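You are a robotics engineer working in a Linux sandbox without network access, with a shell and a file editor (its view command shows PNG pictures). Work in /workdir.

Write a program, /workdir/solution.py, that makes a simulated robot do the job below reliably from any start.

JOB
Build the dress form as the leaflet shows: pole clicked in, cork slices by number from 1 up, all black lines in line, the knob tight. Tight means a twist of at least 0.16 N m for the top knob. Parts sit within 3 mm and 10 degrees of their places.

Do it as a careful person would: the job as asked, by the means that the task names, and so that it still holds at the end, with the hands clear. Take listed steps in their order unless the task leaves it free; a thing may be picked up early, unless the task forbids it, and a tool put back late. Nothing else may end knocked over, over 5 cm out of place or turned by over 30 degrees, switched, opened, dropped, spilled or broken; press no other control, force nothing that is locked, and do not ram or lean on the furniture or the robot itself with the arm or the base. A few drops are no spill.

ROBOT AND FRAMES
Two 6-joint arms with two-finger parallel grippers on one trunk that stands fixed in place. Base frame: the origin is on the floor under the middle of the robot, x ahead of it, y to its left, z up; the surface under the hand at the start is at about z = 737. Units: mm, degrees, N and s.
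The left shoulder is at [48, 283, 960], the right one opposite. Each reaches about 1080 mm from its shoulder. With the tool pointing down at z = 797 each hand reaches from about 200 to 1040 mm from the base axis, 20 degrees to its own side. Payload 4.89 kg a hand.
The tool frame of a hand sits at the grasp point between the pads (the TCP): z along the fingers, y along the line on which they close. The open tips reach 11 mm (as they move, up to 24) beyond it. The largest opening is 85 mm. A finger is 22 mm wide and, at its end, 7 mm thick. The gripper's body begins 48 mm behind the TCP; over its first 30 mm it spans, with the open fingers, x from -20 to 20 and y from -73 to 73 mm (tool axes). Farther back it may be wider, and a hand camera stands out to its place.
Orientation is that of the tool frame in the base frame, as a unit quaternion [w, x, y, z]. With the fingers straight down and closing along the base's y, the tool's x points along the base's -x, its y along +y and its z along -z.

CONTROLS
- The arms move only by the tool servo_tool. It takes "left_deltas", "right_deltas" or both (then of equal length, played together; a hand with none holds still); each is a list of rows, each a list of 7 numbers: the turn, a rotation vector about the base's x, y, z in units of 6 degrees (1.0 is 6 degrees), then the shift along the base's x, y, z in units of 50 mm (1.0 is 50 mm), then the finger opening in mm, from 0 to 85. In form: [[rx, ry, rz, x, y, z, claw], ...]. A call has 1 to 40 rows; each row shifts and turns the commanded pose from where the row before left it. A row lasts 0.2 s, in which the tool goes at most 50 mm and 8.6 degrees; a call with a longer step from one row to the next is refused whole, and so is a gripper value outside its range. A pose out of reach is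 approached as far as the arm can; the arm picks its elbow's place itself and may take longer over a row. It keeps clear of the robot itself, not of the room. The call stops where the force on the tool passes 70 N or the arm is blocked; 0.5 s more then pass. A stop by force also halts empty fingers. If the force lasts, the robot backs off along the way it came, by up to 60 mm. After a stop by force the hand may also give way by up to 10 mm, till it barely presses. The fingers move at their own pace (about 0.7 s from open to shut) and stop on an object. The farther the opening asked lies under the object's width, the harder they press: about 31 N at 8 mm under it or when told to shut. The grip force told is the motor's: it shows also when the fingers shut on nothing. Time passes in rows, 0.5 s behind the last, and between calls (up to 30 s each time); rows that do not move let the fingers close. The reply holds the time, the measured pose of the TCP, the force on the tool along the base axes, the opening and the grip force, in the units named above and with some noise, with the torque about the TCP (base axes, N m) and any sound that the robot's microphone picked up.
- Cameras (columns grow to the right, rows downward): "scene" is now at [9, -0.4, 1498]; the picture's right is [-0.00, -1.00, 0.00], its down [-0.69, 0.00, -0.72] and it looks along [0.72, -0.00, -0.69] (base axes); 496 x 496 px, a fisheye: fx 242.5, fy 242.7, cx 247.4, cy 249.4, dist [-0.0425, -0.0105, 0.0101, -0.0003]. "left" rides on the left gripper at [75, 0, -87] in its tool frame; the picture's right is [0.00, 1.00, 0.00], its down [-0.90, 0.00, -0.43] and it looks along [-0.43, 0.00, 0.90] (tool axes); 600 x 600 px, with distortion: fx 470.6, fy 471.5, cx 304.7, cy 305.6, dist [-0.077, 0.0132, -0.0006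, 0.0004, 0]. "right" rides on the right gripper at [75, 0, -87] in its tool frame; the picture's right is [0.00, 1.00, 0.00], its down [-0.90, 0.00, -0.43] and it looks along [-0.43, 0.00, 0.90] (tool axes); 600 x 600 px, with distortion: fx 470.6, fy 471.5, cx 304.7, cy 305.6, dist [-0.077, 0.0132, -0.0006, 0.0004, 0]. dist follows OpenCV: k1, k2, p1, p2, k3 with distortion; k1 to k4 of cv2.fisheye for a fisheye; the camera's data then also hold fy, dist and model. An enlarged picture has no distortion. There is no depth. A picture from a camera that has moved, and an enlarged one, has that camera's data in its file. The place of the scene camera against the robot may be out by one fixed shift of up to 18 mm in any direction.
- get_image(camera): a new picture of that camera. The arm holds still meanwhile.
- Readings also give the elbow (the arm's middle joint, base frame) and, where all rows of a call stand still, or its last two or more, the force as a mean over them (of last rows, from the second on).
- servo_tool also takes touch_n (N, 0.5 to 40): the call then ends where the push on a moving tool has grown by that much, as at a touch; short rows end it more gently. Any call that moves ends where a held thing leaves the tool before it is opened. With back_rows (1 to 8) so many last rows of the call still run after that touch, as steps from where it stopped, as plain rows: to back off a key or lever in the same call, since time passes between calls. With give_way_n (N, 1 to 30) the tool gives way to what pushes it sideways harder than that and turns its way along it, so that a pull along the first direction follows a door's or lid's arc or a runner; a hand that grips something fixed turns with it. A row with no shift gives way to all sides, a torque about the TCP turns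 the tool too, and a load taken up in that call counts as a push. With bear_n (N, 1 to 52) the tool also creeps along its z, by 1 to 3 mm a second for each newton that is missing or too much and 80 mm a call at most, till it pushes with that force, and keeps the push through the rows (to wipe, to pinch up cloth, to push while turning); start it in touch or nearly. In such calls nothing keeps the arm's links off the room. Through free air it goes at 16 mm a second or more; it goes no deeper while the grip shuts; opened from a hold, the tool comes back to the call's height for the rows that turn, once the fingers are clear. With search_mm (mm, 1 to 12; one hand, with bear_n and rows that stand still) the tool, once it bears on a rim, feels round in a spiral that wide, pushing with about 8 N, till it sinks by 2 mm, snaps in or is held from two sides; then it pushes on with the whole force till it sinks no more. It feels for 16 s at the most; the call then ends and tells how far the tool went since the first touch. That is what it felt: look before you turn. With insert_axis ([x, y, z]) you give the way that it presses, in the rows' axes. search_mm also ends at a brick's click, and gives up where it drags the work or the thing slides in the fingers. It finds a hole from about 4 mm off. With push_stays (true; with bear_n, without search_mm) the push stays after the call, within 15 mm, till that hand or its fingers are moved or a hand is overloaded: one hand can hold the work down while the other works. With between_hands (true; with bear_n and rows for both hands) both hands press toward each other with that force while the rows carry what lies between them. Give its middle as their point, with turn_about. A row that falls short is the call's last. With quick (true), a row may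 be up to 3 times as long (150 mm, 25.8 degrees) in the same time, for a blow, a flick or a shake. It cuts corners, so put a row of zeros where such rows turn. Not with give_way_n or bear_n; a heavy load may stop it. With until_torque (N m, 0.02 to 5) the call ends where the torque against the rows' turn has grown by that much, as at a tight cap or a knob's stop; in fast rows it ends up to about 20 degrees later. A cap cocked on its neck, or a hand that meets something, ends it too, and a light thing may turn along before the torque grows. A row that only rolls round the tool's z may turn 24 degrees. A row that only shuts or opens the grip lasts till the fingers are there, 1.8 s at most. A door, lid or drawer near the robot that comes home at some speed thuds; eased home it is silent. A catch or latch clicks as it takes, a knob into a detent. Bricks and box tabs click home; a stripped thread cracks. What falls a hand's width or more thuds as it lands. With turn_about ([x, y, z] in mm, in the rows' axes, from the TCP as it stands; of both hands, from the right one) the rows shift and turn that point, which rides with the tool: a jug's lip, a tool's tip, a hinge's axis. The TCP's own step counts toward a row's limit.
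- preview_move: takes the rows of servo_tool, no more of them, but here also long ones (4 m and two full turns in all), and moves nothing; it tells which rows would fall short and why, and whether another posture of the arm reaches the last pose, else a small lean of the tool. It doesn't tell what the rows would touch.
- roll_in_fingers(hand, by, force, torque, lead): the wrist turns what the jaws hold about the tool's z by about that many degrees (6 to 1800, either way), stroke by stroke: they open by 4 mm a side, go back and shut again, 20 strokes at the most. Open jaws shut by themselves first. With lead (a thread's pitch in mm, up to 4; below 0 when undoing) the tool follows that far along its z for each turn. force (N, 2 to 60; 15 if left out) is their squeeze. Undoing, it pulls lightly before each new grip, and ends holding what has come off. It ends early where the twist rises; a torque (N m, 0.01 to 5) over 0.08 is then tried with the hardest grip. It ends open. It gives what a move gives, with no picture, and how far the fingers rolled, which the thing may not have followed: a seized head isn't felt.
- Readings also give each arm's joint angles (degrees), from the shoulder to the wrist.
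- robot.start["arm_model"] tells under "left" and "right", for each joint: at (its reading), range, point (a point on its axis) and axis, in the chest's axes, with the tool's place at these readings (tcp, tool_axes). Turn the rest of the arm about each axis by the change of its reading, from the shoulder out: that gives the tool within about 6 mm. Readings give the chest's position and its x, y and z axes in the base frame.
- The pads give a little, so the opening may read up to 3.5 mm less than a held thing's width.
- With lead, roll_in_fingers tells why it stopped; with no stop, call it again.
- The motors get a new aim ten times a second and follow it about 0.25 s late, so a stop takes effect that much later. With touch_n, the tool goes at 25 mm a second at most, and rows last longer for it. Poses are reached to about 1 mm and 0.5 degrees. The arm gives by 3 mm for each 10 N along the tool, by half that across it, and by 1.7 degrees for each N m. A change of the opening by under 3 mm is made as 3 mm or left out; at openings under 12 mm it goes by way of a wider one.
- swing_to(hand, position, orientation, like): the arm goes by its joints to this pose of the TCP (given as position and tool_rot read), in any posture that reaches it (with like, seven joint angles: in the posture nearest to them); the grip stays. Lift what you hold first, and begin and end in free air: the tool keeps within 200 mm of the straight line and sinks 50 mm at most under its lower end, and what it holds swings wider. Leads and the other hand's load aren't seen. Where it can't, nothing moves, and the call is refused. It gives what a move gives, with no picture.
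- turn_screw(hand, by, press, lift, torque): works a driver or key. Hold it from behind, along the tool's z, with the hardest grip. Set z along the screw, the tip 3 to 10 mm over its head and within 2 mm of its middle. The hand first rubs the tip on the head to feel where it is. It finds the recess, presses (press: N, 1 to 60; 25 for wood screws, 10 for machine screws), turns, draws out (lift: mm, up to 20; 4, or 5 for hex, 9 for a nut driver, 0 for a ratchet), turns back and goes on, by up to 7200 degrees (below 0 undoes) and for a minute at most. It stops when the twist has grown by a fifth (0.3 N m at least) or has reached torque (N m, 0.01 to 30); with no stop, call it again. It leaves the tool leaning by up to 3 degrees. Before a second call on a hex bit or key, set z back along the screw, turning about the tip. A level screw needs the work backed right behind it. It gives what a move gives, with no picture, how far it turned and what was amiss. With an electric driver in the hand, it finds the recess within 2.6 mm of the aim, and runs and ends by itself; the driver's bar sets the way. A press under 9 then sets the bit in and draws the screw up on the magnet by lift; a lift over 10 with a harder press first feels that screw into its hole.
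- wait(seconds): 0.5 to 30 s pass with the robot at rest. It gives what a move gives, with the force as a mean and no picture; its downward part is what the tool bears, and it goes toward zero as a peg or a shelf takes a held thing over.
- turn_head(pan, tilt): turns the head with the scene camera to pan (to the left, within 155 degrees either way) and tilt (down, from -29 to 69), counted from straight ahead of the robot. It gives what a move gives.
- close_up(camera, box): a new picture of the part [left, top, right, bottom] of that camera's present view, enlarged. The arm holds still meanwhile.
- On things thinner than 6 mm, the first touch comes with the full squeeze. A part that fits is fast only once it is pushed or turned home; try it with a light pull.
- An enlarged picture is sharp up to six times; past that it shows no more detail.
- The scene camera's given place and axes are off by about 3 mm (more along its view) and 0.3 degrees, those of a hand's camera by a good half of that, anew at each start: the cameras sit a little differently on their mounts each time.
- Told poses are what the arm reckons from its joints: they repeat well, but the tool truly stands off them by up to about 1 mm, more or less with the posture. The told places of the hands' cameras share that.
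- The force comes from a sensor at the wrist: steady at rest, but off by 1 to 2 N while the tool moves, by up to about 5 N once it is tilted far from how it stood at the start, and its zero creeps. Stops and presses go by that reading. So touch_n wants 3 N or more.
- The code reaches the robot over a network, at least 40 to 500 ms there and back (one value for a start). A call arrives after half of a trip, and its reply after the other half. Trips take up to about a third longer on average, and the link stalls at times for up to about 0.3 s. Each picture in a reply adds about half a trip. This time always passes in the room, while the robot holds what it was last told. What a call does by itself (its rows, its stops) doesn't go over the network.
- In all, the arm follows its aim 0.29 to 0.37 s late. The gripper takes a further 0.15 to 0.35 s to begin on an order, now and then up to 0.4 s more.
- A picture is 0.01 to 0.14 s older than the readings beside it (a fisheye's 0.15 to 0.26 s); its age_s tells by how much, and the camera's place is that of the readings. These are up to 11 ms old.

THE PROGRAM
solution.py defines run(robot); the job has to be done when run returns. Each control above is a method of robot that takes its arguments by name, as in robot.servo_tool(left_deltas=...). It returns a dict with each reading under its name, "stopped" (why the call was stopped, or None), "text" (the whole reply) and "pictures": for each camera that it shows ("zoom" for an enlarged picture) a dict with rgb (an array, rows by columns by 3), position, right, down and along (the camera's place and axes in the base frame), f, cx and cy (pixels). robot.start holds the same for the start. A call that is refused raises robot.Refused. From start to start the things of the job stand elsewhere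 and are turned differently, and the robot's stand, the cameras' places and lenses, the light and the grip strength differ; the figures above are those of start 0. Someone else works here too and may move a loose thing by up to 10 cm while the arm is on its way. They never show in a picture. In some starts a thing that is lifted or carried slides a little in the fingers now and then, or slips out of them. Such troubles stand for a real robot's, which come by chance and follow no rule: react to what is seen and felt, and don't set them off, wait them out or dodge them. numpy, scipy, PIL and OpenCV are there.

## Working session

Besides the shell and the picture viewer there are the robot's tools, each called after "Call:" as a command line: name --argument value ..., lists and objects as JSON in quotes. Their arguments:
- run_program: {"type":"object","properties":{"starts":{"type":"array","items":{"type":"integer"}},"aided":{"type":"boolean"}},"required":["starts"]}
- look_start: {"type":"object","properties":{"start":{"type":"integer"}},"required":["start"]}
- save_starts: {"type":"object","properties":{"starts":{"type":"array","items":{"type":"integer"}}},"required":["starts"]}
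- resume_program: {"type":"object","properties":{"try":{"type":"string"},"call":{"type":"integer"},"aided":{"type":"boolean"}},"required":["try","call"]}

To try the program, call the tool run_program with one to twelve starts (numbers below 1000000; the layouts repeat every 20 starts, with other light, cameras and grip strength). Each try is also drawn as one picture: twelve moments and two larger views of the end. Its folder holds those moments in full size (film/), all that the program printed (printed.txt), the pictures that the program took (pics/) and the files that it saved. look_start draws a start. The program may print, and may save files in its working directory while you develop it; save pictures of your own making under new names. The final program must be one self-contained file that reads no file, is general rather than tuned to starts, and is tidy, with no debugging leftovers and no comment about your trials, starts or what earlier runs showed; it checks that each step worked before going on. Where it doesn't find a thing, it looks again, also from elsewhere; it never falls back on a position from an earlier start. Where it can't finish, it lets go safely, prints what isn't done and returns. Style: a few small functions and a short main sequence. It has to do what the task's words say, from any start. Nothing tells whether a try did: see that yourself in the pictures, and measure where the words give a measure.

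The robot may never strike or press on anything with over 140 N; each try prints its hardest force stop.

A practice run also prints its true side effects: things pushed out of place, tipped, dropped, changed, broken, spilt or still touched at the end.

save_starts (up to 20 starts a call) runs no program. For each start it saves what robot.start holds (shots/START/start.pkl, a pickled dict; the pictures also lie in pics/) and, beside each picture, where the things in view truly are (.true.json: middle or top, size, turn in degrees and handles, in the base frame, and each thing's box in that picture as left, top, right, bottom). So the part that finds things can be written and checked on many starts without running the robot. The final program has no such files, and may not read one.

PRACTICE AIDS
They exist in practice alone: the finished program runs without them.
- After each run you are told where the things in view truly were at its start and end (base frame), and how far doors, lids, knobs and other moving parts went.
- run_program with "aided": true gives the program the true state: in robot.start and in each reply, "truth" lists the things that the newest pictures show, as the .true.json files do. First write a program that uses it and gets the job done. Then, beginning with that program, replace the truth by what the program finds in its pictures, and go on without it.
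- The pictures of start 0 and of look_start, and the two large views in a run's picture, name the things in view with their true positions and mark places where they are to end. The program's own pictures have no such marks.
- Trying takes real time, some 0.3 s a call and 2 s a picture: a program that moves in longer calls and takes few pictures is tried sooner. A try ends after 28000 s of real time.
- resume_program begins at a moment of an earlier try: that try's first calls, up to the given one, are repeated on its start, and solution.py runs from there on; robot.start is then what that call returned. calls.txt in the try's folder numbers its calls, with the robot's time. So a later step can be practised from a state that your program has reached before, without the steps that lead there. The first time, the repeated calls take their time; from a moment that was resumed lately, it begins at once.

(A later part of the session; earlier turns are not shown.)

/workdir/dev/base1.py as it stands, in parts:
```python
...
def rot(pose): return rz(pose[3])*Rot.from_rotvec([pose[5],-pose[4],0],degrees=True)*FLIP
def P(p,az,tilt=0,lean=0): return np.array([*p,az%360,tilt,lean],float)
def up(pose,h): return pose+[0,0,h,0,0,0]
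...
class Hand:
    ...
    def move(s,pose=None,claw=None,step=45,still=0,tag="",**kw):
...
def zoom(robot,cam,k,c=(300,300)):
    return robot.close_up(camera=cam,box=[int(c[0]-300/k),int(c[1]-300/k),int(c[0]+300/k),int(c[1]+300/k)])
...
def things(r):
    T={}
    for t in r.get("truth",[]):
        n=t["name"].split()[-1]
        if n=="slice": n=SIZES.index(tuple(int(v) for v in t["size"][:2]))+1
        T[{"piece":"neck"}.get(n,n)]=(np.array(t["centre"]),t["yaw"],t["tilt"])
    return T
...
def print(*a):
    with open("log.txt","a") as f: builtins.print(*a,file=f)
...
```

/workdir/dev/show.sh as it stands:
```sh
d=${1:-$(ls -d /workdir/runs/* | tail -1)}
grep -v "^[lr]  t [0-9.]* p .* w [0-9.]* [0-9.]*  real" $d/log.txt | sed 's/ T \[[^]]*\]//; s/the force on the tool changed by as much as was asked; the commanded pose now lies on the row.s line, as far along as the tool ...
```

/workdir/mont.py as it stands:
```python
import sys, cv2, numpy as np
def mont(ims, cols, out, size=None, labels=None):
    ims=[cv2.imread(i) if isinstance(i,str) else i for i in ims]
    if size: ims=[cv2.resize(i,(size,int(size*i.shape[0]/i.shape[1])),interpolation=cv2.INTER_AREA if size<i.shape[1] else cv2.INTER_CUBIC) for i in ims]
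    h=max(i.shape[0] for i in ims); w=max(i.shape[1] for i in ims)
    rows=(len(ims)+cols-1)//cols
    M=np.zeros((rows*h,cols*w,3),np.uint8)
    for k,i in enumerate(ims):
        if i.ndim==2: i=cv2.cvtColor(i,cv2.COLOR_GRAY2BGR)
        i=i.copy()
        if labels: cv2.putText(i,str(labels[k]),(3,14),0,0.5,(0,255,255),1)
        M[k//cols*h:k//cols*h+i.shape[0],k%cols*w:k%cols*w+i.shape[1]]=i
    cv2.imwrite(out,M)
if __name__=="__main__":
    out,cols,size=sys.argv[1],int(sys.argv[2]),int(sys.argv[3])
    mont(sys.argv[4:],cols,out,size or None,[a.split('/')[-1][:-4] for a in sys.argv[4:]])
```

View /workdir/pics/m.png

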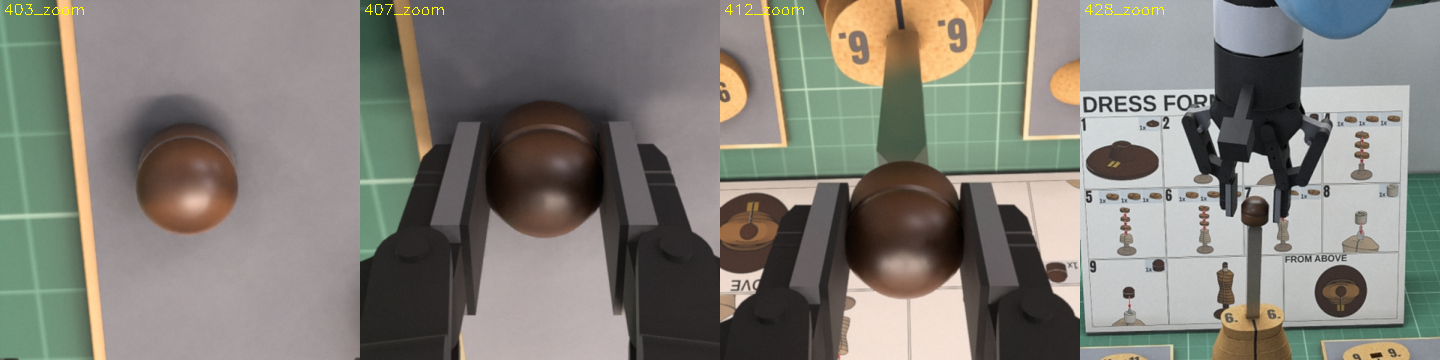

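```bash
cd /workdir; cat dev/base1.py - > solution.py <<'EOF'
import json
CAM=np.array([75,0,-87.]); AX=np.array([-.43,0,.903])
def run(robot):
    L,R=Hand(robot,"left"),Hand(robot,"right")
    park={L:P([400,400,1300],180,0),R:P([400,-280,1300],180,0)}
    for h in (L,R): h.move(park[h])
    robot.turn_head(pan=0,tilt=45)
    r=robot.get_image(camera="scene"); T=things(r); json.dump(r["truth"],open("truth.json","w"))
    T={**things(robot.start),**T}
    robot.close_up(camera="scene",box=[90,100,400,410])
    for x in (85,190,295): robot.close_up(camera="scene",box=[x,195,x+115,310])
    first=abs(T["foot"][0][0]-753)<1
    order=[]
    for h in (L,R):
        for n in [*range(1,12),"collar","neck","knob","foot"]:
            c,yaw,tl=T[n]
            if (h is L)!=(c[1]>T["foot"][0][1]): continue
            for d in (([0,-25,0],[0,25,0]) if first else ([0,0,0],)):
                q=P(c+d+Z*8,180,25 if first else 0); q[:3]-=rot(q).apply(CAM+AX*(185 if first else 195))
                if first and h is R and n in (7,"knob",3): q=P(c+d+Z*8,180,0); q[:3]-=rot(q).apply(CAM+[-40,0,175])
                h.move(q); zoom(robot,h.name,2,(300,300 if q[4] or not first else 200)); order.append(n)
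        h.move(up(h.pose,100)-[60,0,0,0,0,0]); h.move(park[h])
    json.dump(order,open("order.json","w"))
EOF
```

```text
(no output)
```

Call:
run_program --starts '[0,4,8,13]' --aided true

```text
start 0: the program ran to its end; ended at 87 s after 72 calls; force stops 0; side effects: none; picture: runs/010_start0/film.png
truly, at the start (base frame, mm): form foot middle [753.0, -29.0, 757.0], turned -82.0 degrees; wooden collar middle [685.0, 342.0, 765.0], turned -61.0 degrees; cork slice middle [732.0, -191.0, 755.0], turned -82.0 degrees; cork slice middle [823.0, 260.0, 755.0], turned -96.0 degrees; cork slice middle [569.0, -346.0, 754.0], turned 132.0 degrees; cork slice middle [564.0, 75.0, 755.0], turned -148.0 degrees; cork slice middle [568.0, 318.0, 755.0], turned 106.0 degrees; cork slice middle [621.0, -149.0, 755.0], turned -62.0 degrees; cork slice middle [731.0, -323.0, 755.0], turned -96.0 degrees; cork slice middle [682.0, 109.0, 755.0], turned 162.0 degrees; cork slice middle [832.0, -188.0, 755.0], turned -78.0 degrees; cork slice middle [692.0, 258.0, 755.0], turned 25.0 degrees; cork slice middle [825.0, 129.0, 755.0], turned -82.0 degrees; neck piece middle [695.0, 442.0, 748.0], turned -31.0 degrees; flat pole middle [847.0, -377.0, 881.0], turned -88.0 degrees; top knob middle [683.0, -419.0, 759.0], turned -88.0 degrees
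truly, at the end (base frame, mm): form foot middle [753.0, -29.0, 757.0], turned -82.0 degrees; wooden collar middle [685.0, 342.0, 765.0], turned -61.0 degrees; cork slice middle [732.0, -191.0, 755.0], turned -82.0 degrees; cork slice middle [823.0, 260.0, 755.0], turned -96.0 degrees; cork slice middle [569.0, -346.0, 754.0], turned 132.0 degrees; cork slice middle [564.0, 75.0, 755.0], turned -148.0 degrees; cork slice middle [568.0, 318.0, 755.0], turned 106.0 degrees; cork slice middle [621.0, -149.0, 755.0], turned -62.0 degrees; cork slice middle [731.0, -323.0, 755.0], turned -96.0 degrees; cork slice middle [682.0, 109.0, 755.0], turned 162.0 degrees; cork slice middle [832.0, -188.0, 755.0], turned -78.0 degrees; cork slice middle [692.0, 258.0, 755.0], turned 25.0 degrees; cork slice middle [825.0, 129.0, 755.0], turned -82.0 degrees; neck piece middle [695.0, 442.0, 748.0], turned -31.0 degrees; flat pole middle [847.0, -383.0, 881.0], turned -88.0 degrees; top knob middle [683.0, -419.0, 759.0], turned -88.0 degrees

start 4: the program ran to its end; ended at 56 s after 42 calls; force stops 0; side effects: none; picture: runs/010_start4/film.png
truly, at the start (base frame, mm): form foot middle [767.0, -7.0, 751.0], turned -89.0 degrees; wooden collar middle [651.0, 431.0, 748.0], turned 120.0 degrees; cork slice middle [809.0, -154.0, 748.0], turned -80.0 degrees; cork slice middle [884.0, 301.0, 748.0], turned -94.0 degrees; cork slice middle [647.0, -270.0, 746.0], turned -79.0 degrees; cork slice middle [616.0, 134.0, 746.0], turned -107.0 degrees; cork slice middle [629.0, 314.0, 748.0], turned -177.0 degrees; cork slice middle [658.0, -146.0, 748.0], turned 125.0 degrees; cork slice middle [846.0, -247.0, 748.0], turned 177.0 degrees; cork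 slice middle [765.0, 150.0, 748.0], turned -116.0 degrees; cork slice middle [910.0, -147.0, 748.0], turned -76.0 degrees; cork slice middle [772.0, 293.0, 748.0], turned -91.0 degrees; cork slice middle [892.0, 169.0, 748.0], turned -80.0 degrees; neck piece middle [647.0, 380.0, 751.0], turned 4.0 degrees; flat pole middle [932.0, -335.0, 875.0], turned -86.0 degrees; top knob middle [768.0, -383.0, 752.0], turned -86.0 degrees
truly, at the end (base frame, mm): form foot middle [767.0, -7.0, 751.0], turned -89.0 degrees; wooden collar middle [651.0, 431.0, 748.0], turned 120.0 degrees; cork slice middle [809.0, -154.0, 748.0], turned -80.0 degrees; cork slice middle [884.0, 301.0, 748.0], turned -94.0 degrees; cork slice middle [647.0, -270.0, 746.0], turned -79.0 degrees; cork slice middle [616.0, 134.0, 746.0], turned -107.0 degrees; cork slice middle [629.0, 314.0, 748.0], turned -177.0 degrees; cork slice middle [658.0, -146.0, 748.0], turned 125.0 degrees; cork slice middle [846.0, -247.0, 748.0], turned 177.0 degrees; cork slice middle [765.0, 150.0, 748.0], turned -116.0 degrees; cork slice middle [910.0, -147.0, 748.0], turned -76.0 degrees; cork slice middle [772.0, 293.0, 748.0], turned -91.0 degrees; cork slice middle [892.0, 169.0, 748.0], turned -80.0 degrees; neck piece middle [647.0, 380.0, 751.0], turned 4.0 degrees; flat pole middle [932.0, -335.0, 875.0], turned -86.0 degrees; top knob middle [768.0, -383.0, 752.0], turned -86.0 degrees

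start 8: the program ran to its end; ended at 52 s after 42 calls; force stops 0; side effects: none; picture: runs/010_start8/film.png
truly, at the start (base frame, mm): form foot middle [732.0, -103.0, 768.0], turned -100.0 degrees; wooden collar middle [741.0, 366.0, 766.0], turned -33.0 degrees; cork slice middle [718.0, -244.0, 766.0], turned -35.0 degrees; cork slice middle [913.0, 235.0, 766.0], turned -84.0 degrees; cork slice middle [543.0, -332.0, 763.0], turned -82.0 degrees; cork slice middle [622.0, 1.0, 766.0], turned 89.0 degrees; cork slice middle [611.0, 206.0, 766.0], turned 55.0 degrees; cork slice middle [582.0, -211.0, 766.0], turned 103.0 degrees; cork slice middle [724.0, -426.0, 766.0], turned 68.0 degrees; cork slice middle [748.0, 48.0, 766.0], turned -93.0 degrees; cork slice middle [824.0, -277.0, 766.0], turned -86.0 degrees; cork slice middle [730.0, 172.0, 766.0], turned 9.0 degrees; cork slice middle [861.0, 37.0, 766.0], turned -90.0 degrees; neck piece middle [714.0, 338.0, 761.0], turned 1.0 degrees; flat pole middle [813.0, -466.0, 892.0], turned -96.0 degrees; top knob middle [644.0, -486.0, 770.0], turned -96.0 degrees
truly, at the end (base frame, mm): form foot middle [732.0, -103.0, 768.0], turned -100.0 degrees; wooden collar middle [741.0, 366.0, 766.0], turned -33.0 degrees; cork slice middle [718.0, -244.0, 766.0], turned -35.0 degrees; cork slice middle [913.0, 235.0, 766.0], turned -84.0 degrees; cork slice middle [543.0, -332.0, 763.0], turned -82.0 degrees; cork slice middle [622.0, 1.0, 766.0], turned 89.0 degrees; cork slice middle [611.0, 206.0, 766.0], turned 55.0 degrees; cork slice middle [582.0, -211.0, 766.0], turned 103.0 degrees; cork slice middle [724.0, -426.0, 766.0], turned 68.0 degrees; cork slice middle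 [748.0, 48.0, 766.0], turned -93.0 degrees; cork slice middle [824.0, -277.0, 766.0], turned -86.0 degrees; cork slice middle [730.0, 172.0, 766.0], turned 9.0 degrees; cork slice middle [861.0, 37.0, 766.0], turned -90.0 degrees; neck piece middle [714.0, 338.0, 761.0], turned 1.0 degrees; flat pole middle [813.0, -466.0, 892.0], turned -96.0 degrees; top knob middle [644.0, -486.0, 770.0], turned -96.0 degrees

start 13: the program ran to its end; ended at 61 s after 42 calls; force stops 0; side effects: none; picture: runs/010_start13/film.png
truly, at the start (base frame, mm): form foot middle [744.0, 85.0, 763.0], turned -85.0 degrees; wooden collar middle [566.0, 532.0, 758.0], turned -170.0 degrees; cork slice middle [725.0, -65.0, 761.0], turned -76.0 degrees; cork slice middle [826.0, 477.0, 761.0], turned -15.0 degrees; cork slice middle [613.0, -180.0, 761.0], turned -146.0 degrees; cork slice middle [578.0, 237.0, 761.0], turned -83.0 degrees; cork slice middle [522.0, 420.0, 761.0], turned -107.0 degrees; cork slice middle [581.0, -41.0, 761.0], turned 51.0 degrees; cork slice middle [788.0, -228.0, 761.0], turned -118.0 degrees; cork slice middle [709.0, 227.0, 761.0], turned 175.0 degrees; cork slice middle [825.0, -53.0, 761.0], turned -72.0 degrees; cork slice middle [637.0, 400.0, 761.0], turned -179.0 degrees; cork slice middle [807.0, 264.0, 761.0], turned -78.0 degrees; neck piece middle [601.0, 566.0, 754.0], turned 43.0 degrees; flat pole middle [858.0, -240.0, 887.0], turned -82.0 degrees; top knob middle [676.0, -281.0, 765.0], turned -130.0 degrees
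truly, at the end (base frame, mm): form foot middle [744.0, 85.0, 763.0], turned -85.0 degrees; wooden collar middle [566.0, 532.0, 758.0], turned -170.0 degrees; cork slice middle [725.0, -65.0, 761.0], turned -76.0 degrees; cork slice middle [826.0, 477.0, 761.0], turned -15.0 degrees; cork slice middle [613.0, -180.0, 761.0], turned -146.0 degrees; cork slice middle [578.0, 237.0, 761.0], turned -83.0 degrees; cork slice middle [522.0, 420.0, 761.0], turned -107.0 degrees; cork slice middle [581.0, -41.0, 761.0], turned 51.0 degrees; cork slice middle [788.0, -228.0, 761.0], turned -118.0 degrees; cork slice middle [709.0, 227.0, 761.0], turned 175.0 degrees; cork slice middle [825.0, -53.0, 761.0], turned -72.0 degrees; cork slice middle [637.0, 400.0, 761.0], turned -179.0 degrees; cork slice middle [807.0, 264.0, 761.0], turned -78.0 degrees; neck piece middle [601.0, 566.0, 754.0], turned 43.0 degrees; flat pole middle [858.0, -240.0, 887.0], turned -82.0 degrees; top knob middle [676.0, -281.0, 765.0], turned -130.0 degrees
```

```bash
cd /workdir; for d in $(ls -d runs/* | tail -4); do echo $d; tail -1 $d/calls.txt; ls -l --time-style=full-iso $d/calls.txt; grep -o "real [0-9.]*" $d/log.txt | awk '{s+=$2} END {print s}'; sh dev/show.sh $d; done
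```

```text
runs/010_start0
72 87.1 s servo_tool
-rw-r--r-- 1 agent agent 1425 1970-01-01 00:00:00.000000000 +0000 runs/010_start0/calls.txt
51.5
l  t 12.4 p [845.6 237.8 843.7] err [-7.1  2.8  6.2] [ 0.2 -0.6 -0.2] F [ 0.3 -0.3  0. ] w 85.1 0.1 left hand out of reach, approached as far as the arm can: row 15 (row 15: joint 3 at its end (1 is at the shoulder); short by 10.0 mm and 1.0 degrees) real 2.6
l  t 33.0 p [822.  146.7 837.2] err [-32.7  42.7  -0.3] [ 0.4 -0.   0. ] F [ 0.4  0.4 -0.1] w 85.1 0.1 left hand out of reach, approached as far as the arm can: row 4 (row 4: joint 3 at its end (1 is at the shoulder); short by 10.0 mm and 0.0 degrees) real 1.4
l  t 34.5 p [823.3 148.3 837.3] err [-31.4  -5.7  -0.2] [ 0.2 -0.3  0.1] F [ 0.5 -0.6  0.4] w 85.1 0.1 left hand out of reach, approached as far as the arm can: row 1 (row 1: joint 3 at its end (1 is at the shoulder); short by 32.0 mm and 0.0 degrees) real 0.8
r  t 69.5 p [ 852.2 -220.   837.8] err [-9.5 -7.   0.3] [ 0.1 -2.6 -0.1] F [0.4 0.2 1.8] w 85.1 0.0 right hand out of reach, approached as far as the arm can: row 4 (row 4: joint 3 at its end (1 is at the shoulder); short by 12.0 mm and 2.0 degrees) real 1.4
r  t 71.0 p [ 851.  -218.1  837.7] err [-10.7 -55.1   0.2] [ 0.1 -2.5 -0.1] F [0.5 0.2 2. ] w 85.1 0.0 right hand out of reach, approached as far as the arm can: row 1 (row 1: joint 3 at its end (1 is at the shoulder); short by 27.0 mm and 3.0 degrees) real 0.8
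r  t 81.7 p [780.5 -38.4 838.8] err [ -2.2 -34.4  -0.7] [ 0.2 -0.3  0.2] F [ 0.  -0.3  1.8] w 85.1 0.0 right hand out of reach, approached as far as the arm can: row 1 (row 1: joint 3 at its end (1 is at the shoulder); short by 9.0 mm and 0.0 degrees) real 0.8
runs/010_start13
42 60.5 s servo_tool
-rw-r--r-- 1 agent agent 825 1970-01-01 00:00:00.000000000 +0000 runs/010_start13/calls.txt
36.2
runs/010_start4
42 56.2 s servo_tool
-rw-r--r-- 1 agent agent 825 1970-01-01 00:00:00.000000000 +0000 runs/010_start4/calls.txt
33.9
runs/010_start8
42 52.2 s servo_tool
-rw-r--r-- 1 agent agent 825 1970-01-01 00:00:00.000000000 +0000 runs/010_start8/calls.txt
31.9
```

```bash
cd /workdir && ls && cat dev/util.py && cat dev/base1.py && cat solution.py | tail -80 && ls runs/010_start0 runs/010_start0/pics | head -100
```

```text
dev
mont.py
pics
runs
shots
solution.py
start0
import json, cv2, numpy as np, pickle
from scipy.spatial.transform import Rotation as Rot
def load(p):
    d=json.load(open(p.replace(".png",".json"))); d["rgb"]=cv2.imread(p)[...,::-1].copy(); return d
def proj(c,P):
    P=np.asarray(P,float); sh=P.shape[:-1]
    q=(P.reshape(-1,3)-c["position"])@np.array([c["right"],c["down"],c["along"]]).T
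    x,y=q[:,0]/q[:,2],q[:,1]/q[:,2]; r2=x*x+y*y
    if c.get("model")=="fisheye":
        k=c["dist"]; r=np.sqrt(r2)+1e-12; t=np.arctan(r); s=t*(1+k[0]*t**2+k[1]*t**4+k[2]*t**6+k[3]*t**8)/r; x,y=x*s,y*s
    elif "dist" in c:
        k1,k2,p1,p2,k3=c["dist"]; s=1+k1*r2+k2*r2**2+k3*r2**3
        x,y=x*s+2*p1*x*y+p2*(r2+2*x*x),y*s+p1*(r2+2*y*y)+2*p2*x*y
    return np.c_[c["f"]*x+c["cx"],c.get("fy",c["f"])*y+c["cy"]].reshape(*sh,2)
def plane(c,o,u,v,us,vs):
    P=np.array(o)+np.array(u)*us[None,:,None]+np.array(v)*vs[:,None,None]
    m=proj(c,P).astype(np.float32)
    return cv2.remap(c["rgb"],m,None,cv2.INTER_LINEAR)
def fk(m,q,chest=(0,0,960)):
    R=Rot.identity(); t=np.zeros(3); pts=[]
    for a,p,ax,qq in zip(m["at"],m["point"],m["axis"],q):
        pts.append(R.apply(p)+t+chest)
        r=Rot.from_rotvec(np.array(ax)*(qq-a),degrees=True)
        t=t+R.apply(np.array(p)-r.apply(p)); R=R*r
    return np.array(pts),R.apply(m["tcp"])+t+chest
import time
import numpy as np, cv2
from scipy.spatial.transform import Rotation as Rot
Z=np.array([0,0,1.])
FLIP=Rot.from_euler("x",180,degrees=True)
def rz(a): return Rot.from_euler("z",a,degrees=True)
def rot(pose): return rz(pose[3])*Rot.from_rotvec([pose[5],-pose[4],0],degrees=True)*FLIP
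def P(p,az,tilt=0,lean=0): return np.array([*p,az%360,tilt,lean],float)
def up(pose,h): return pose+[0,0,h,0,0,0]
def ext(w): return np.sqrt(57.15**2-(w/2-5)**2)-32.2
KNOWN=("clock","_position","_tool_rot","_ft_force","_wrist_torque","_grip_width","_grip_force","_joint angles","_elbow","chest ","head pan","joints allow","mean force")
def extra(r): return " | ".join(l for l in r["text"].split("\n") if not any(k in l.split(":")[0] for k in KNOWN))
class Hand:
    def __init__(s, robot, name):
        s.robot,s.name,s.r=robot,name,robot.start
        s.claw=85 if s.r[name+"_grip_force"]<3 else max(0,s.w-9)
        M=s.R*FLIP; q=M.as_quat(); az=np.degrees(2*np.arctan2(q[2],q[3])); v=(rz(-az)*M).as_rotvec(degrees=True)
        s.pose=P(s.p,az,-v[1],v[0])
    @property
    def p(s): return np.array(s.r[s.name+"_position"])
    @property
    def w(s): return s.r[s.name+"_grip_width"]
    @property
    def F(s): return np.array(s.r[s.name+"_ft_force"])
    @property
    def R(s): return Rot.from_quat(s.r[s.name+"_tool_rot"],scalar_first=True)
    def log(s,tag,t):
        print(s.name[0],tag,"t",s.r["clock"],"p",s.p,"err",(s.p-s.pose[:3]).round(1),(s.R*rot(s.pose).inv()).as_rotvec(degrees=True).round(1),"F",s.F,"T",s.r[s.name+"_wrist_torque"],"w",s.w,s.r[s.name+"_grip_force"],extra(s.r),"real %.1f"%(time.time()-t))
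    def move(s,pose=None,claw=None,step=45,still=0,tag="",**kw):
        if claw is not None: s.claw=float(claw)
        rows=[]
        if pose is not None:
            a=s.pose.copy(); a[:3]=s.p; d=pose-a
            n=int(max(1,np.ceil(np.linalg.norm(d[:3])/step),np.ceil(np.linalg.norm(d[3:])/7.5)))
            R0=s.R
            for i in range(1,n+1):
                R1=rot(a+d*i/n); rows.append([*map(float,(R1*R0.inv()).as_rotvec(degrees=True)/6),*map(float,d[:3]/n/50),s.claw]); R0=R1
            s.pose=pose.copy()
        else: still=max(still,1)
        rows+=[[0]*6+[s.claw]]*still
        t=time.time()
        for i in range(0,len(rows),40):
            s.r=s.robot.servo_tool(**{s.name+"_deltas":rows[i:i+40]},**kw)
            if s.r["stopped"]: break
        s.log(tag,t)
        if s.r["stopped"] or kw: s.pose[:3]=s.p
        return s.r
def zoom(robot,cam,k,c=(300,300)):
    return robot.close_up(camera=cam,box=[int(c[0]-300/k),int(c[1]-300/k),int(c[0]+300/k),int(c[1]+300/k)])
SIZES=[(92,58),(90,58),(86,56),(76,50),(65,44),(68,46),(75,53),(79,57),(84,57),(93,52),(93,42)]
def things(r):
    T={}
    for t in r.get("truth",[]):
        n=t["name"].split()[-1]
        if n=="slice": n=SIZES.index(tuple(int(v) for v in t["size"][:2]))+1
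        T[{"piece":"neck"}.get(n,n)]=(np.array(t["centre"]),t["yaw"],t["tilt"])
    return T
import builtins
def print(*a):
    with open("log.txt","a") as f: builtins.print(*a,file=f)
def tr(r,*n):
    T=things(r); print("    ",*[f"{k}:{T[k][0]} {T[k][1]} tilt{T[k][2]}" for k in n if k in T]); return T
def rz(a): return Rot.from_euler("z",a,degrees=True)
def rot(pose): return rz(pose[3])*Rot.from_rotvec([pose[5],-pose[4],0],degrees=True)*FLIP
def P(p,az,tilt=0,lean=0): return np.array([*p,az%360,tilt,lean],float)
def up(pose,h): return pose+[0,0,h,0,0,0]
def ext(w): return np.sqrt(57.15**2-(w/2-5)**2)-32.2
KNOWN=("clock","_position","_tool_rot","_ft_force","_wrist_torque","_grip_width","_grip_force","_joint angles","_elbow","chest ","head pan","joints allow","mean force")
def extra(r): return " | ".join(l for l in r["text"].split("\n") if not any(k in l.split(":")[0] for k in KNOWN))
class Hand:
    def __init__(s, robot, name):
        s.robot,s.name,s.r=robot,name,robot.start
        s.claw=85 if s.r[name+"_grip_force"]<3 else max(0,s.w-9)
        M=s.R*FLIP; q=M.as_quat(); az=np.degrees(2*np.arctan2(q[2],q[3])); v=(rz(-az)*M).as_rotvec(degrees=True)
        s.pose=P(s.p,az,-v[1],v[0])
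    @property
    def p(s): return np.array(s.r[s.name+"_position"])
    @property
    def w(s): return s.r[s.name+"_grip_width"]
    @property
    def F(s): return np.array(s.r[s.name+"_ft_force"])
    @property
    def R(s): return Rot.from_quat(s.r[s.name+"_tool_rot"],scalar_first=True)
    def log(s,tag,t):
        print(s.name[0],tag,"t",s.r["clock"],"p",s.p,"err",(s.p-s.pose[:3]).round(1),(s.R*rot(s.pose).inv()).as_rotvec(degrees=True).round(1),"F",s.F,"T",s.r[s.name+"_wrist_torque"],"w",s.w,s.r[s.name+"_grip_force"],extra(s.r),"real %.1f"%(time.time()-t))
    def move(s,pose=None,claw=None,step=45,still=0,tag="",**kw):
        if claw is not None: s.claw=float(claw)
        rows=[]
        if pose is not None:
            a=s.pose.copy(); a[:3]=s.p; d=pose-a
            n=int(max(1,np.ceil(np.linalg.norm(d[:3])/step),np.ceil(np.linalg.norm(d[3:])/7.5)))
            R0=s.R
            for i in range(1,n+1):
                R1=rot(a+d*i/n); rows.append([*map(float,(R1*R0.inv()).as_rotvec(degrees=True)/6),*map(float,d[:3]/n/50),s.claw]); R0=R1
            s.pose=pose.copy()
        else: still=max(still,1)
        rows+=[[0]*6+[s.claw]]*still
        t=time.time()
        for i in range(0,len(rows),40):
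            s.r=s.robot.servo_tool(**{s.name+"_deltas":rows[i:i+40]},**kw)
            if s.r["stopped"]: break
        s.log(tag,t)
        if s.r["stopped"] or kw: s.pose[:3]=s.p
        return s.r
def zoom(robot,cam,k,c=(300,300)):
    return robot.close_up(camera=cam,box=[int(c[0]-300/k),int(c[1]-300/k),int(c[0]+300/k),int(c[1]+300/k)])
SIZES=[(92,58),(90,58),(86,56),(76,50),(65,44),(68,46),(75,53),(79,57),(84,57),(93,52),(93,42)]
def things(r):
    T={}
    for t in r.get("truth",[]):
        n=t["name"].split()[-1]
        if n=="slice": n=SIZES.index(tuple(int(v) for v in t["size"][:2]))+1
        T[{"piece":"neck"}.get(n,n)]=(np.array(t["centre"]),t["yaw"],t["tilt"])
    return T
import builtins
def print(*a):
    with open("log.txt","a") as f: builtins.print(*a,file=f)
def tr(r,*n):
    T=things(r); print("    ",*[f"{k}:{T[k][0]} {T[k][1]} tilt{T[k][2]}" for k in n if k in T]); return T
import json
CAM=np.array([75,0,-87.]); AX=np.array([-.43,0,.903])
def run(robot):
    L,R=Hand(robot,"left"),Hand(robot,"right")
    park={L:P([400,400,1300],180,0),R:P([400,-280,1300],180,0)}
    for h in (L,R): h.move(park[h])
    robot.turn_head(pan=0,tilt=45)
    r=robot.get_image(camera="scene"); T=things(r); json.dump(r["truth"],open("truth.json","w"))
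    T={**things(robot.start),**T}
    robot.close_up(camera="scene",box=[90,100,400,410])
    for x in (85,190,295): robot.close_up(camera="scene",box=[x,195,x+115,310])
    first=abs(T["foot"][0][0]-753)<1
    order=[]
    for h in (L,R):
        for n in [*range(1,12),"collar","neck","knob","foot"]:
            c,yaw,tl=T[n]
            if (h is L)!=(c[1]>T["foot"][0][1]): continue
            for d in (([0,-25,0],[0,25,0]) if first else ([0,0,0],)):
                q=P(c+d+Z*8,180,25 if first else 0); q[:3]-=rot(q).apply(CAM+AX*(185 if first else 195))
                if first and h is R and n in (7,"knob",3): q=P(c+d+Z*8,180,0); q[:3]-=rot(q).apply(CAM+[-40,0,175])
                h.move(q); zoom(robot,h.name,2,(300,300 if q[4] or not first else 200)); order.append(n)
        h.move(up(h.pose,100)-[60,0,0,0,0,0]); h.move(park[h])
    json.dump(order,open("order.json","w"))
runs/010_start0:
calls.txt
film
film.png
log.txt
order.json
pics
printed.txt
solution.py
truth.json

runs/010_start0/pics:
000_left.json
000_left.png
000_right.json
000_right.png
000_scene.json
000_scene.png
005_scene.json
005_scene.png
006_zoom.json
006_zoom.png
007_zoom.json
007_zoom.png
008_zoom.json
008_zoom.png
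009_zoom.json
009_zoom.png
012_zoom.json
012_zoom.png
014_zoom.json
014_zoom.png
016_zoom.json
016_zoom.png
019_zoom.json
019_zoom.png
021_zoom.json
021_zoom.png
024_zoom.json
024_zoom.png
026_zoom.json
026_zoom.png
028_zoom.json
028_zoom.png
031_zoom.json
031_zoom.png
033_zoom.json
033_zoom.png
035_zoom.json
035_zoom.png
038_zoom.json
038_zoom.png
040_zoom.json
040_zoom.png
043_zoom.json
043_zoom.png
045_zoom.json
045_zoom.png
047_zoom.json
047_zoom.png
053_zoom.json
053_zoom.png
055_zoom.json
055_zoom.png
058_zoom.json
058_zoom.png
060_zoom.json
060_zoom.png
062_zoom.json
062_zoom.png
065_zoom.json
065_zoom.png
067_zoom.json
067_zoom.png
069_zoom.json
069_zoom.png
072_zoom.json
072_zoom.png
074_zoom.json
074_zoom.png
077_zoom.json
077_zoom.png
079_zoom.json
079_zoom.png
082_zoom.json
082_zoom.png
084_zoom.json
084_zoom.png
```

View /workdir/start0/pics/000_scene.png

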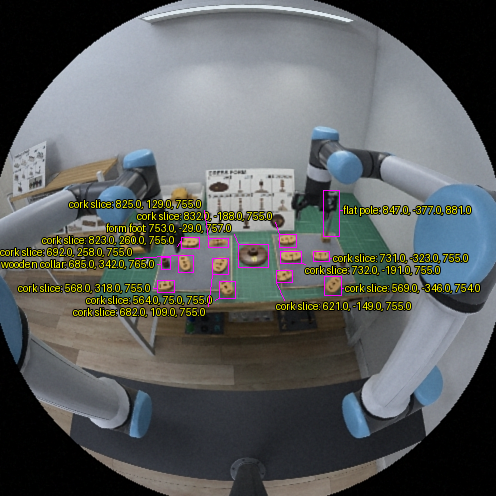

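```bash
cd /workdir && python3 mont.py /tmp/a.png 3 480 runs/010_start8/pics/00{7,8,9}_zoom.png runs/010_start13/pics/00{7,8,9}_zoom.png runs/010_start4/pics/00{7,8,9}_zoom.png; python3 -c "
from PIL import Image
print(Image.open('runs/010_start8/pics/007_zoom.png').size, Image.open('runs/010_start8/pics/006_zoom.png').size)"; cat runs/010_start8/pics/007_zoom.json; ls runs/010_start8/pics | grep png | tr '\n' ' '; cat runs/010_start8/order.json
```

```text
(496, 496) (496, 496)
{"position": [8.2, 0.0, 1496.4], "right": [0.0003, -1.0, 0.0], "down": [-0.706, -0.0002, -0.7082], "along": [0.7082, 0.0002, -0.706], "f": 769.6, "cx": 648.3, "cy": 234.8, "age_s": 0.223}000_left.png 000_right.png 000_scene.png 005_scene.png 006_zoom.png 007_zoom.png 008_zoom.png 009_zoom.png 011_zoom.png 014_zoom.png 016_zoom.png 018_zoom.png 021_zoom.png 023_zoom.png 025_zoom.png 028_zoom.png 033_zoom.png 035_zoom.png 037_zoom.png 040_zoom.png 042_zoom.png 045_zoom.png 047_zoom.png [2, 4, 5, 8, 10, 11, "collar", "neck", 1, 3, 6, 7, 9, "knob", "foot"]
```

View /tmp/a.png

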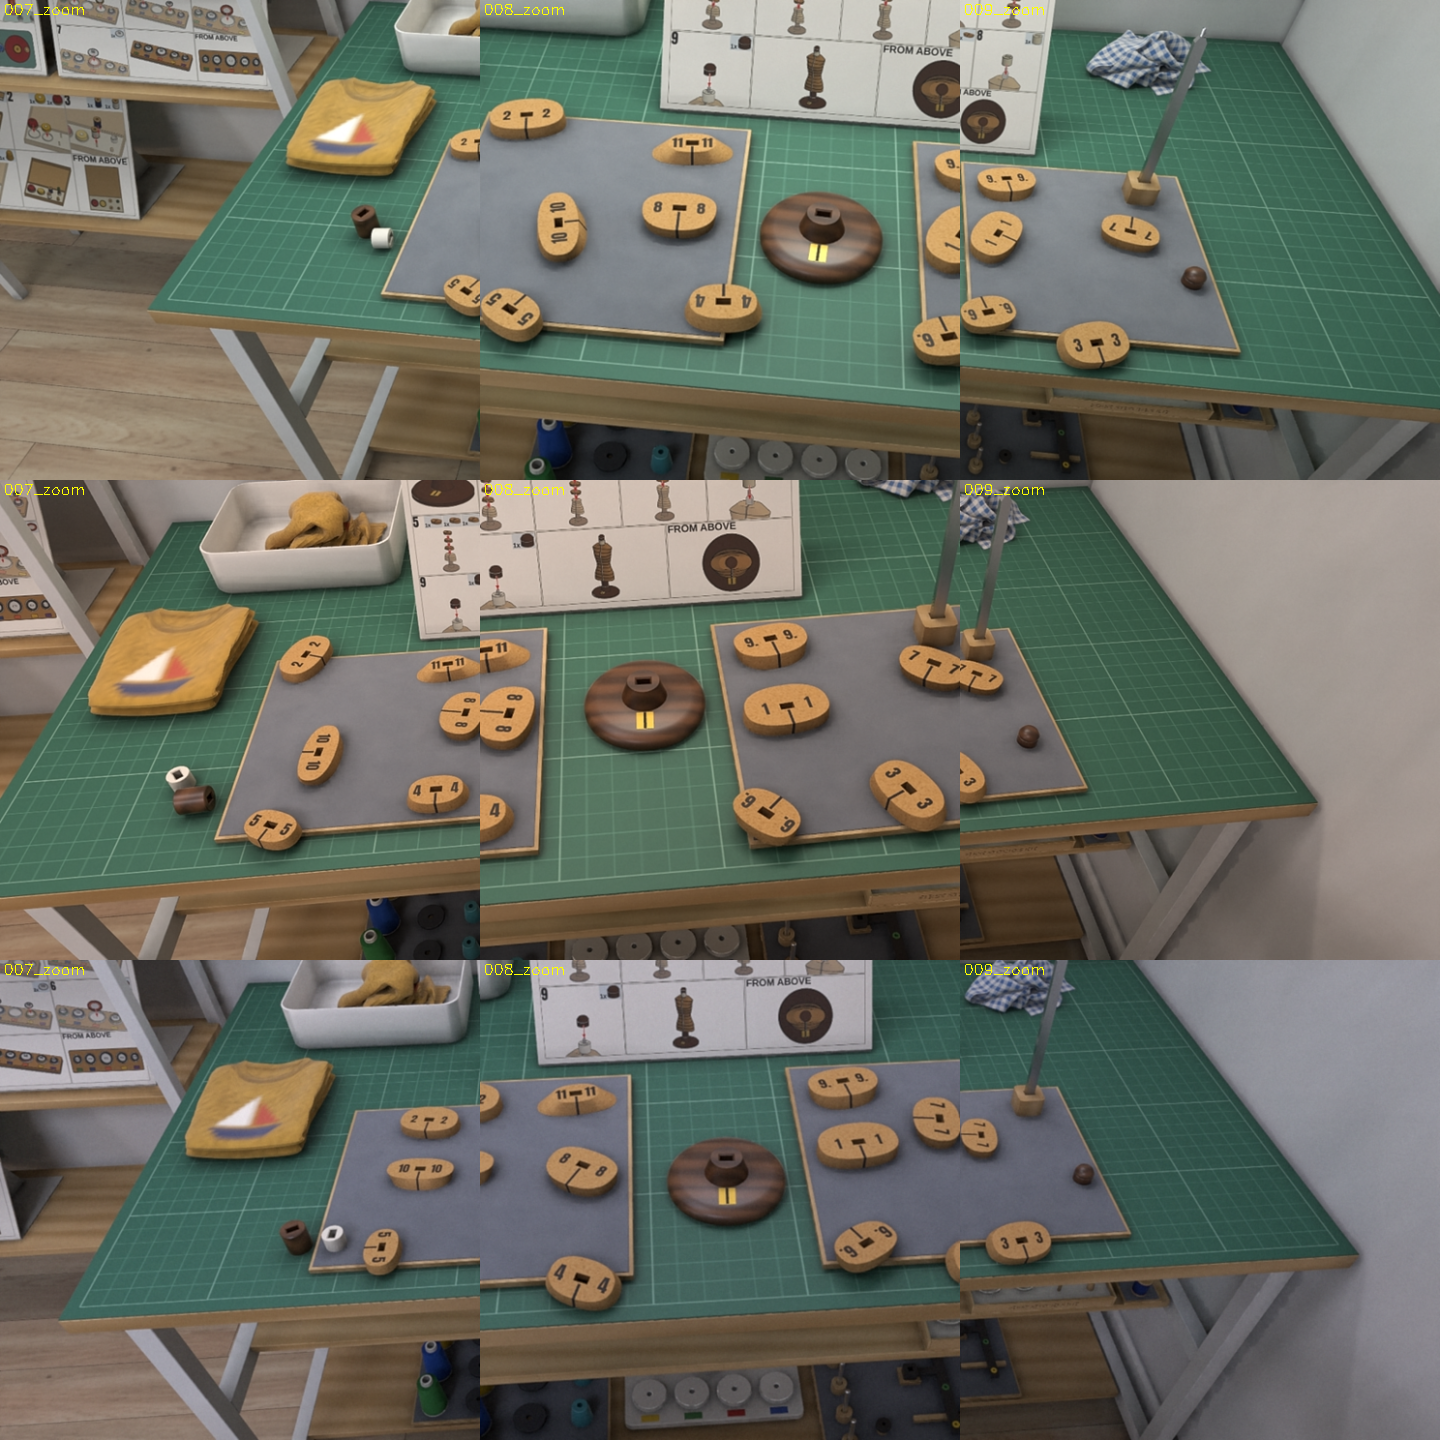

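```bash
cd /workdir && python3 mont.py /tmp/a.png 5 288 $(ls runs/010_start8/pics/*_zoom.png | tail -15) $(ls runs/010_start13/pics/*_zoom.png | tail -15 | sed -n '7,8p;14,15p')  $(ls runs/010_start4/pics/*_zoom.png | tail -15 | sed -n '7p')
```

```text
(no output)
```

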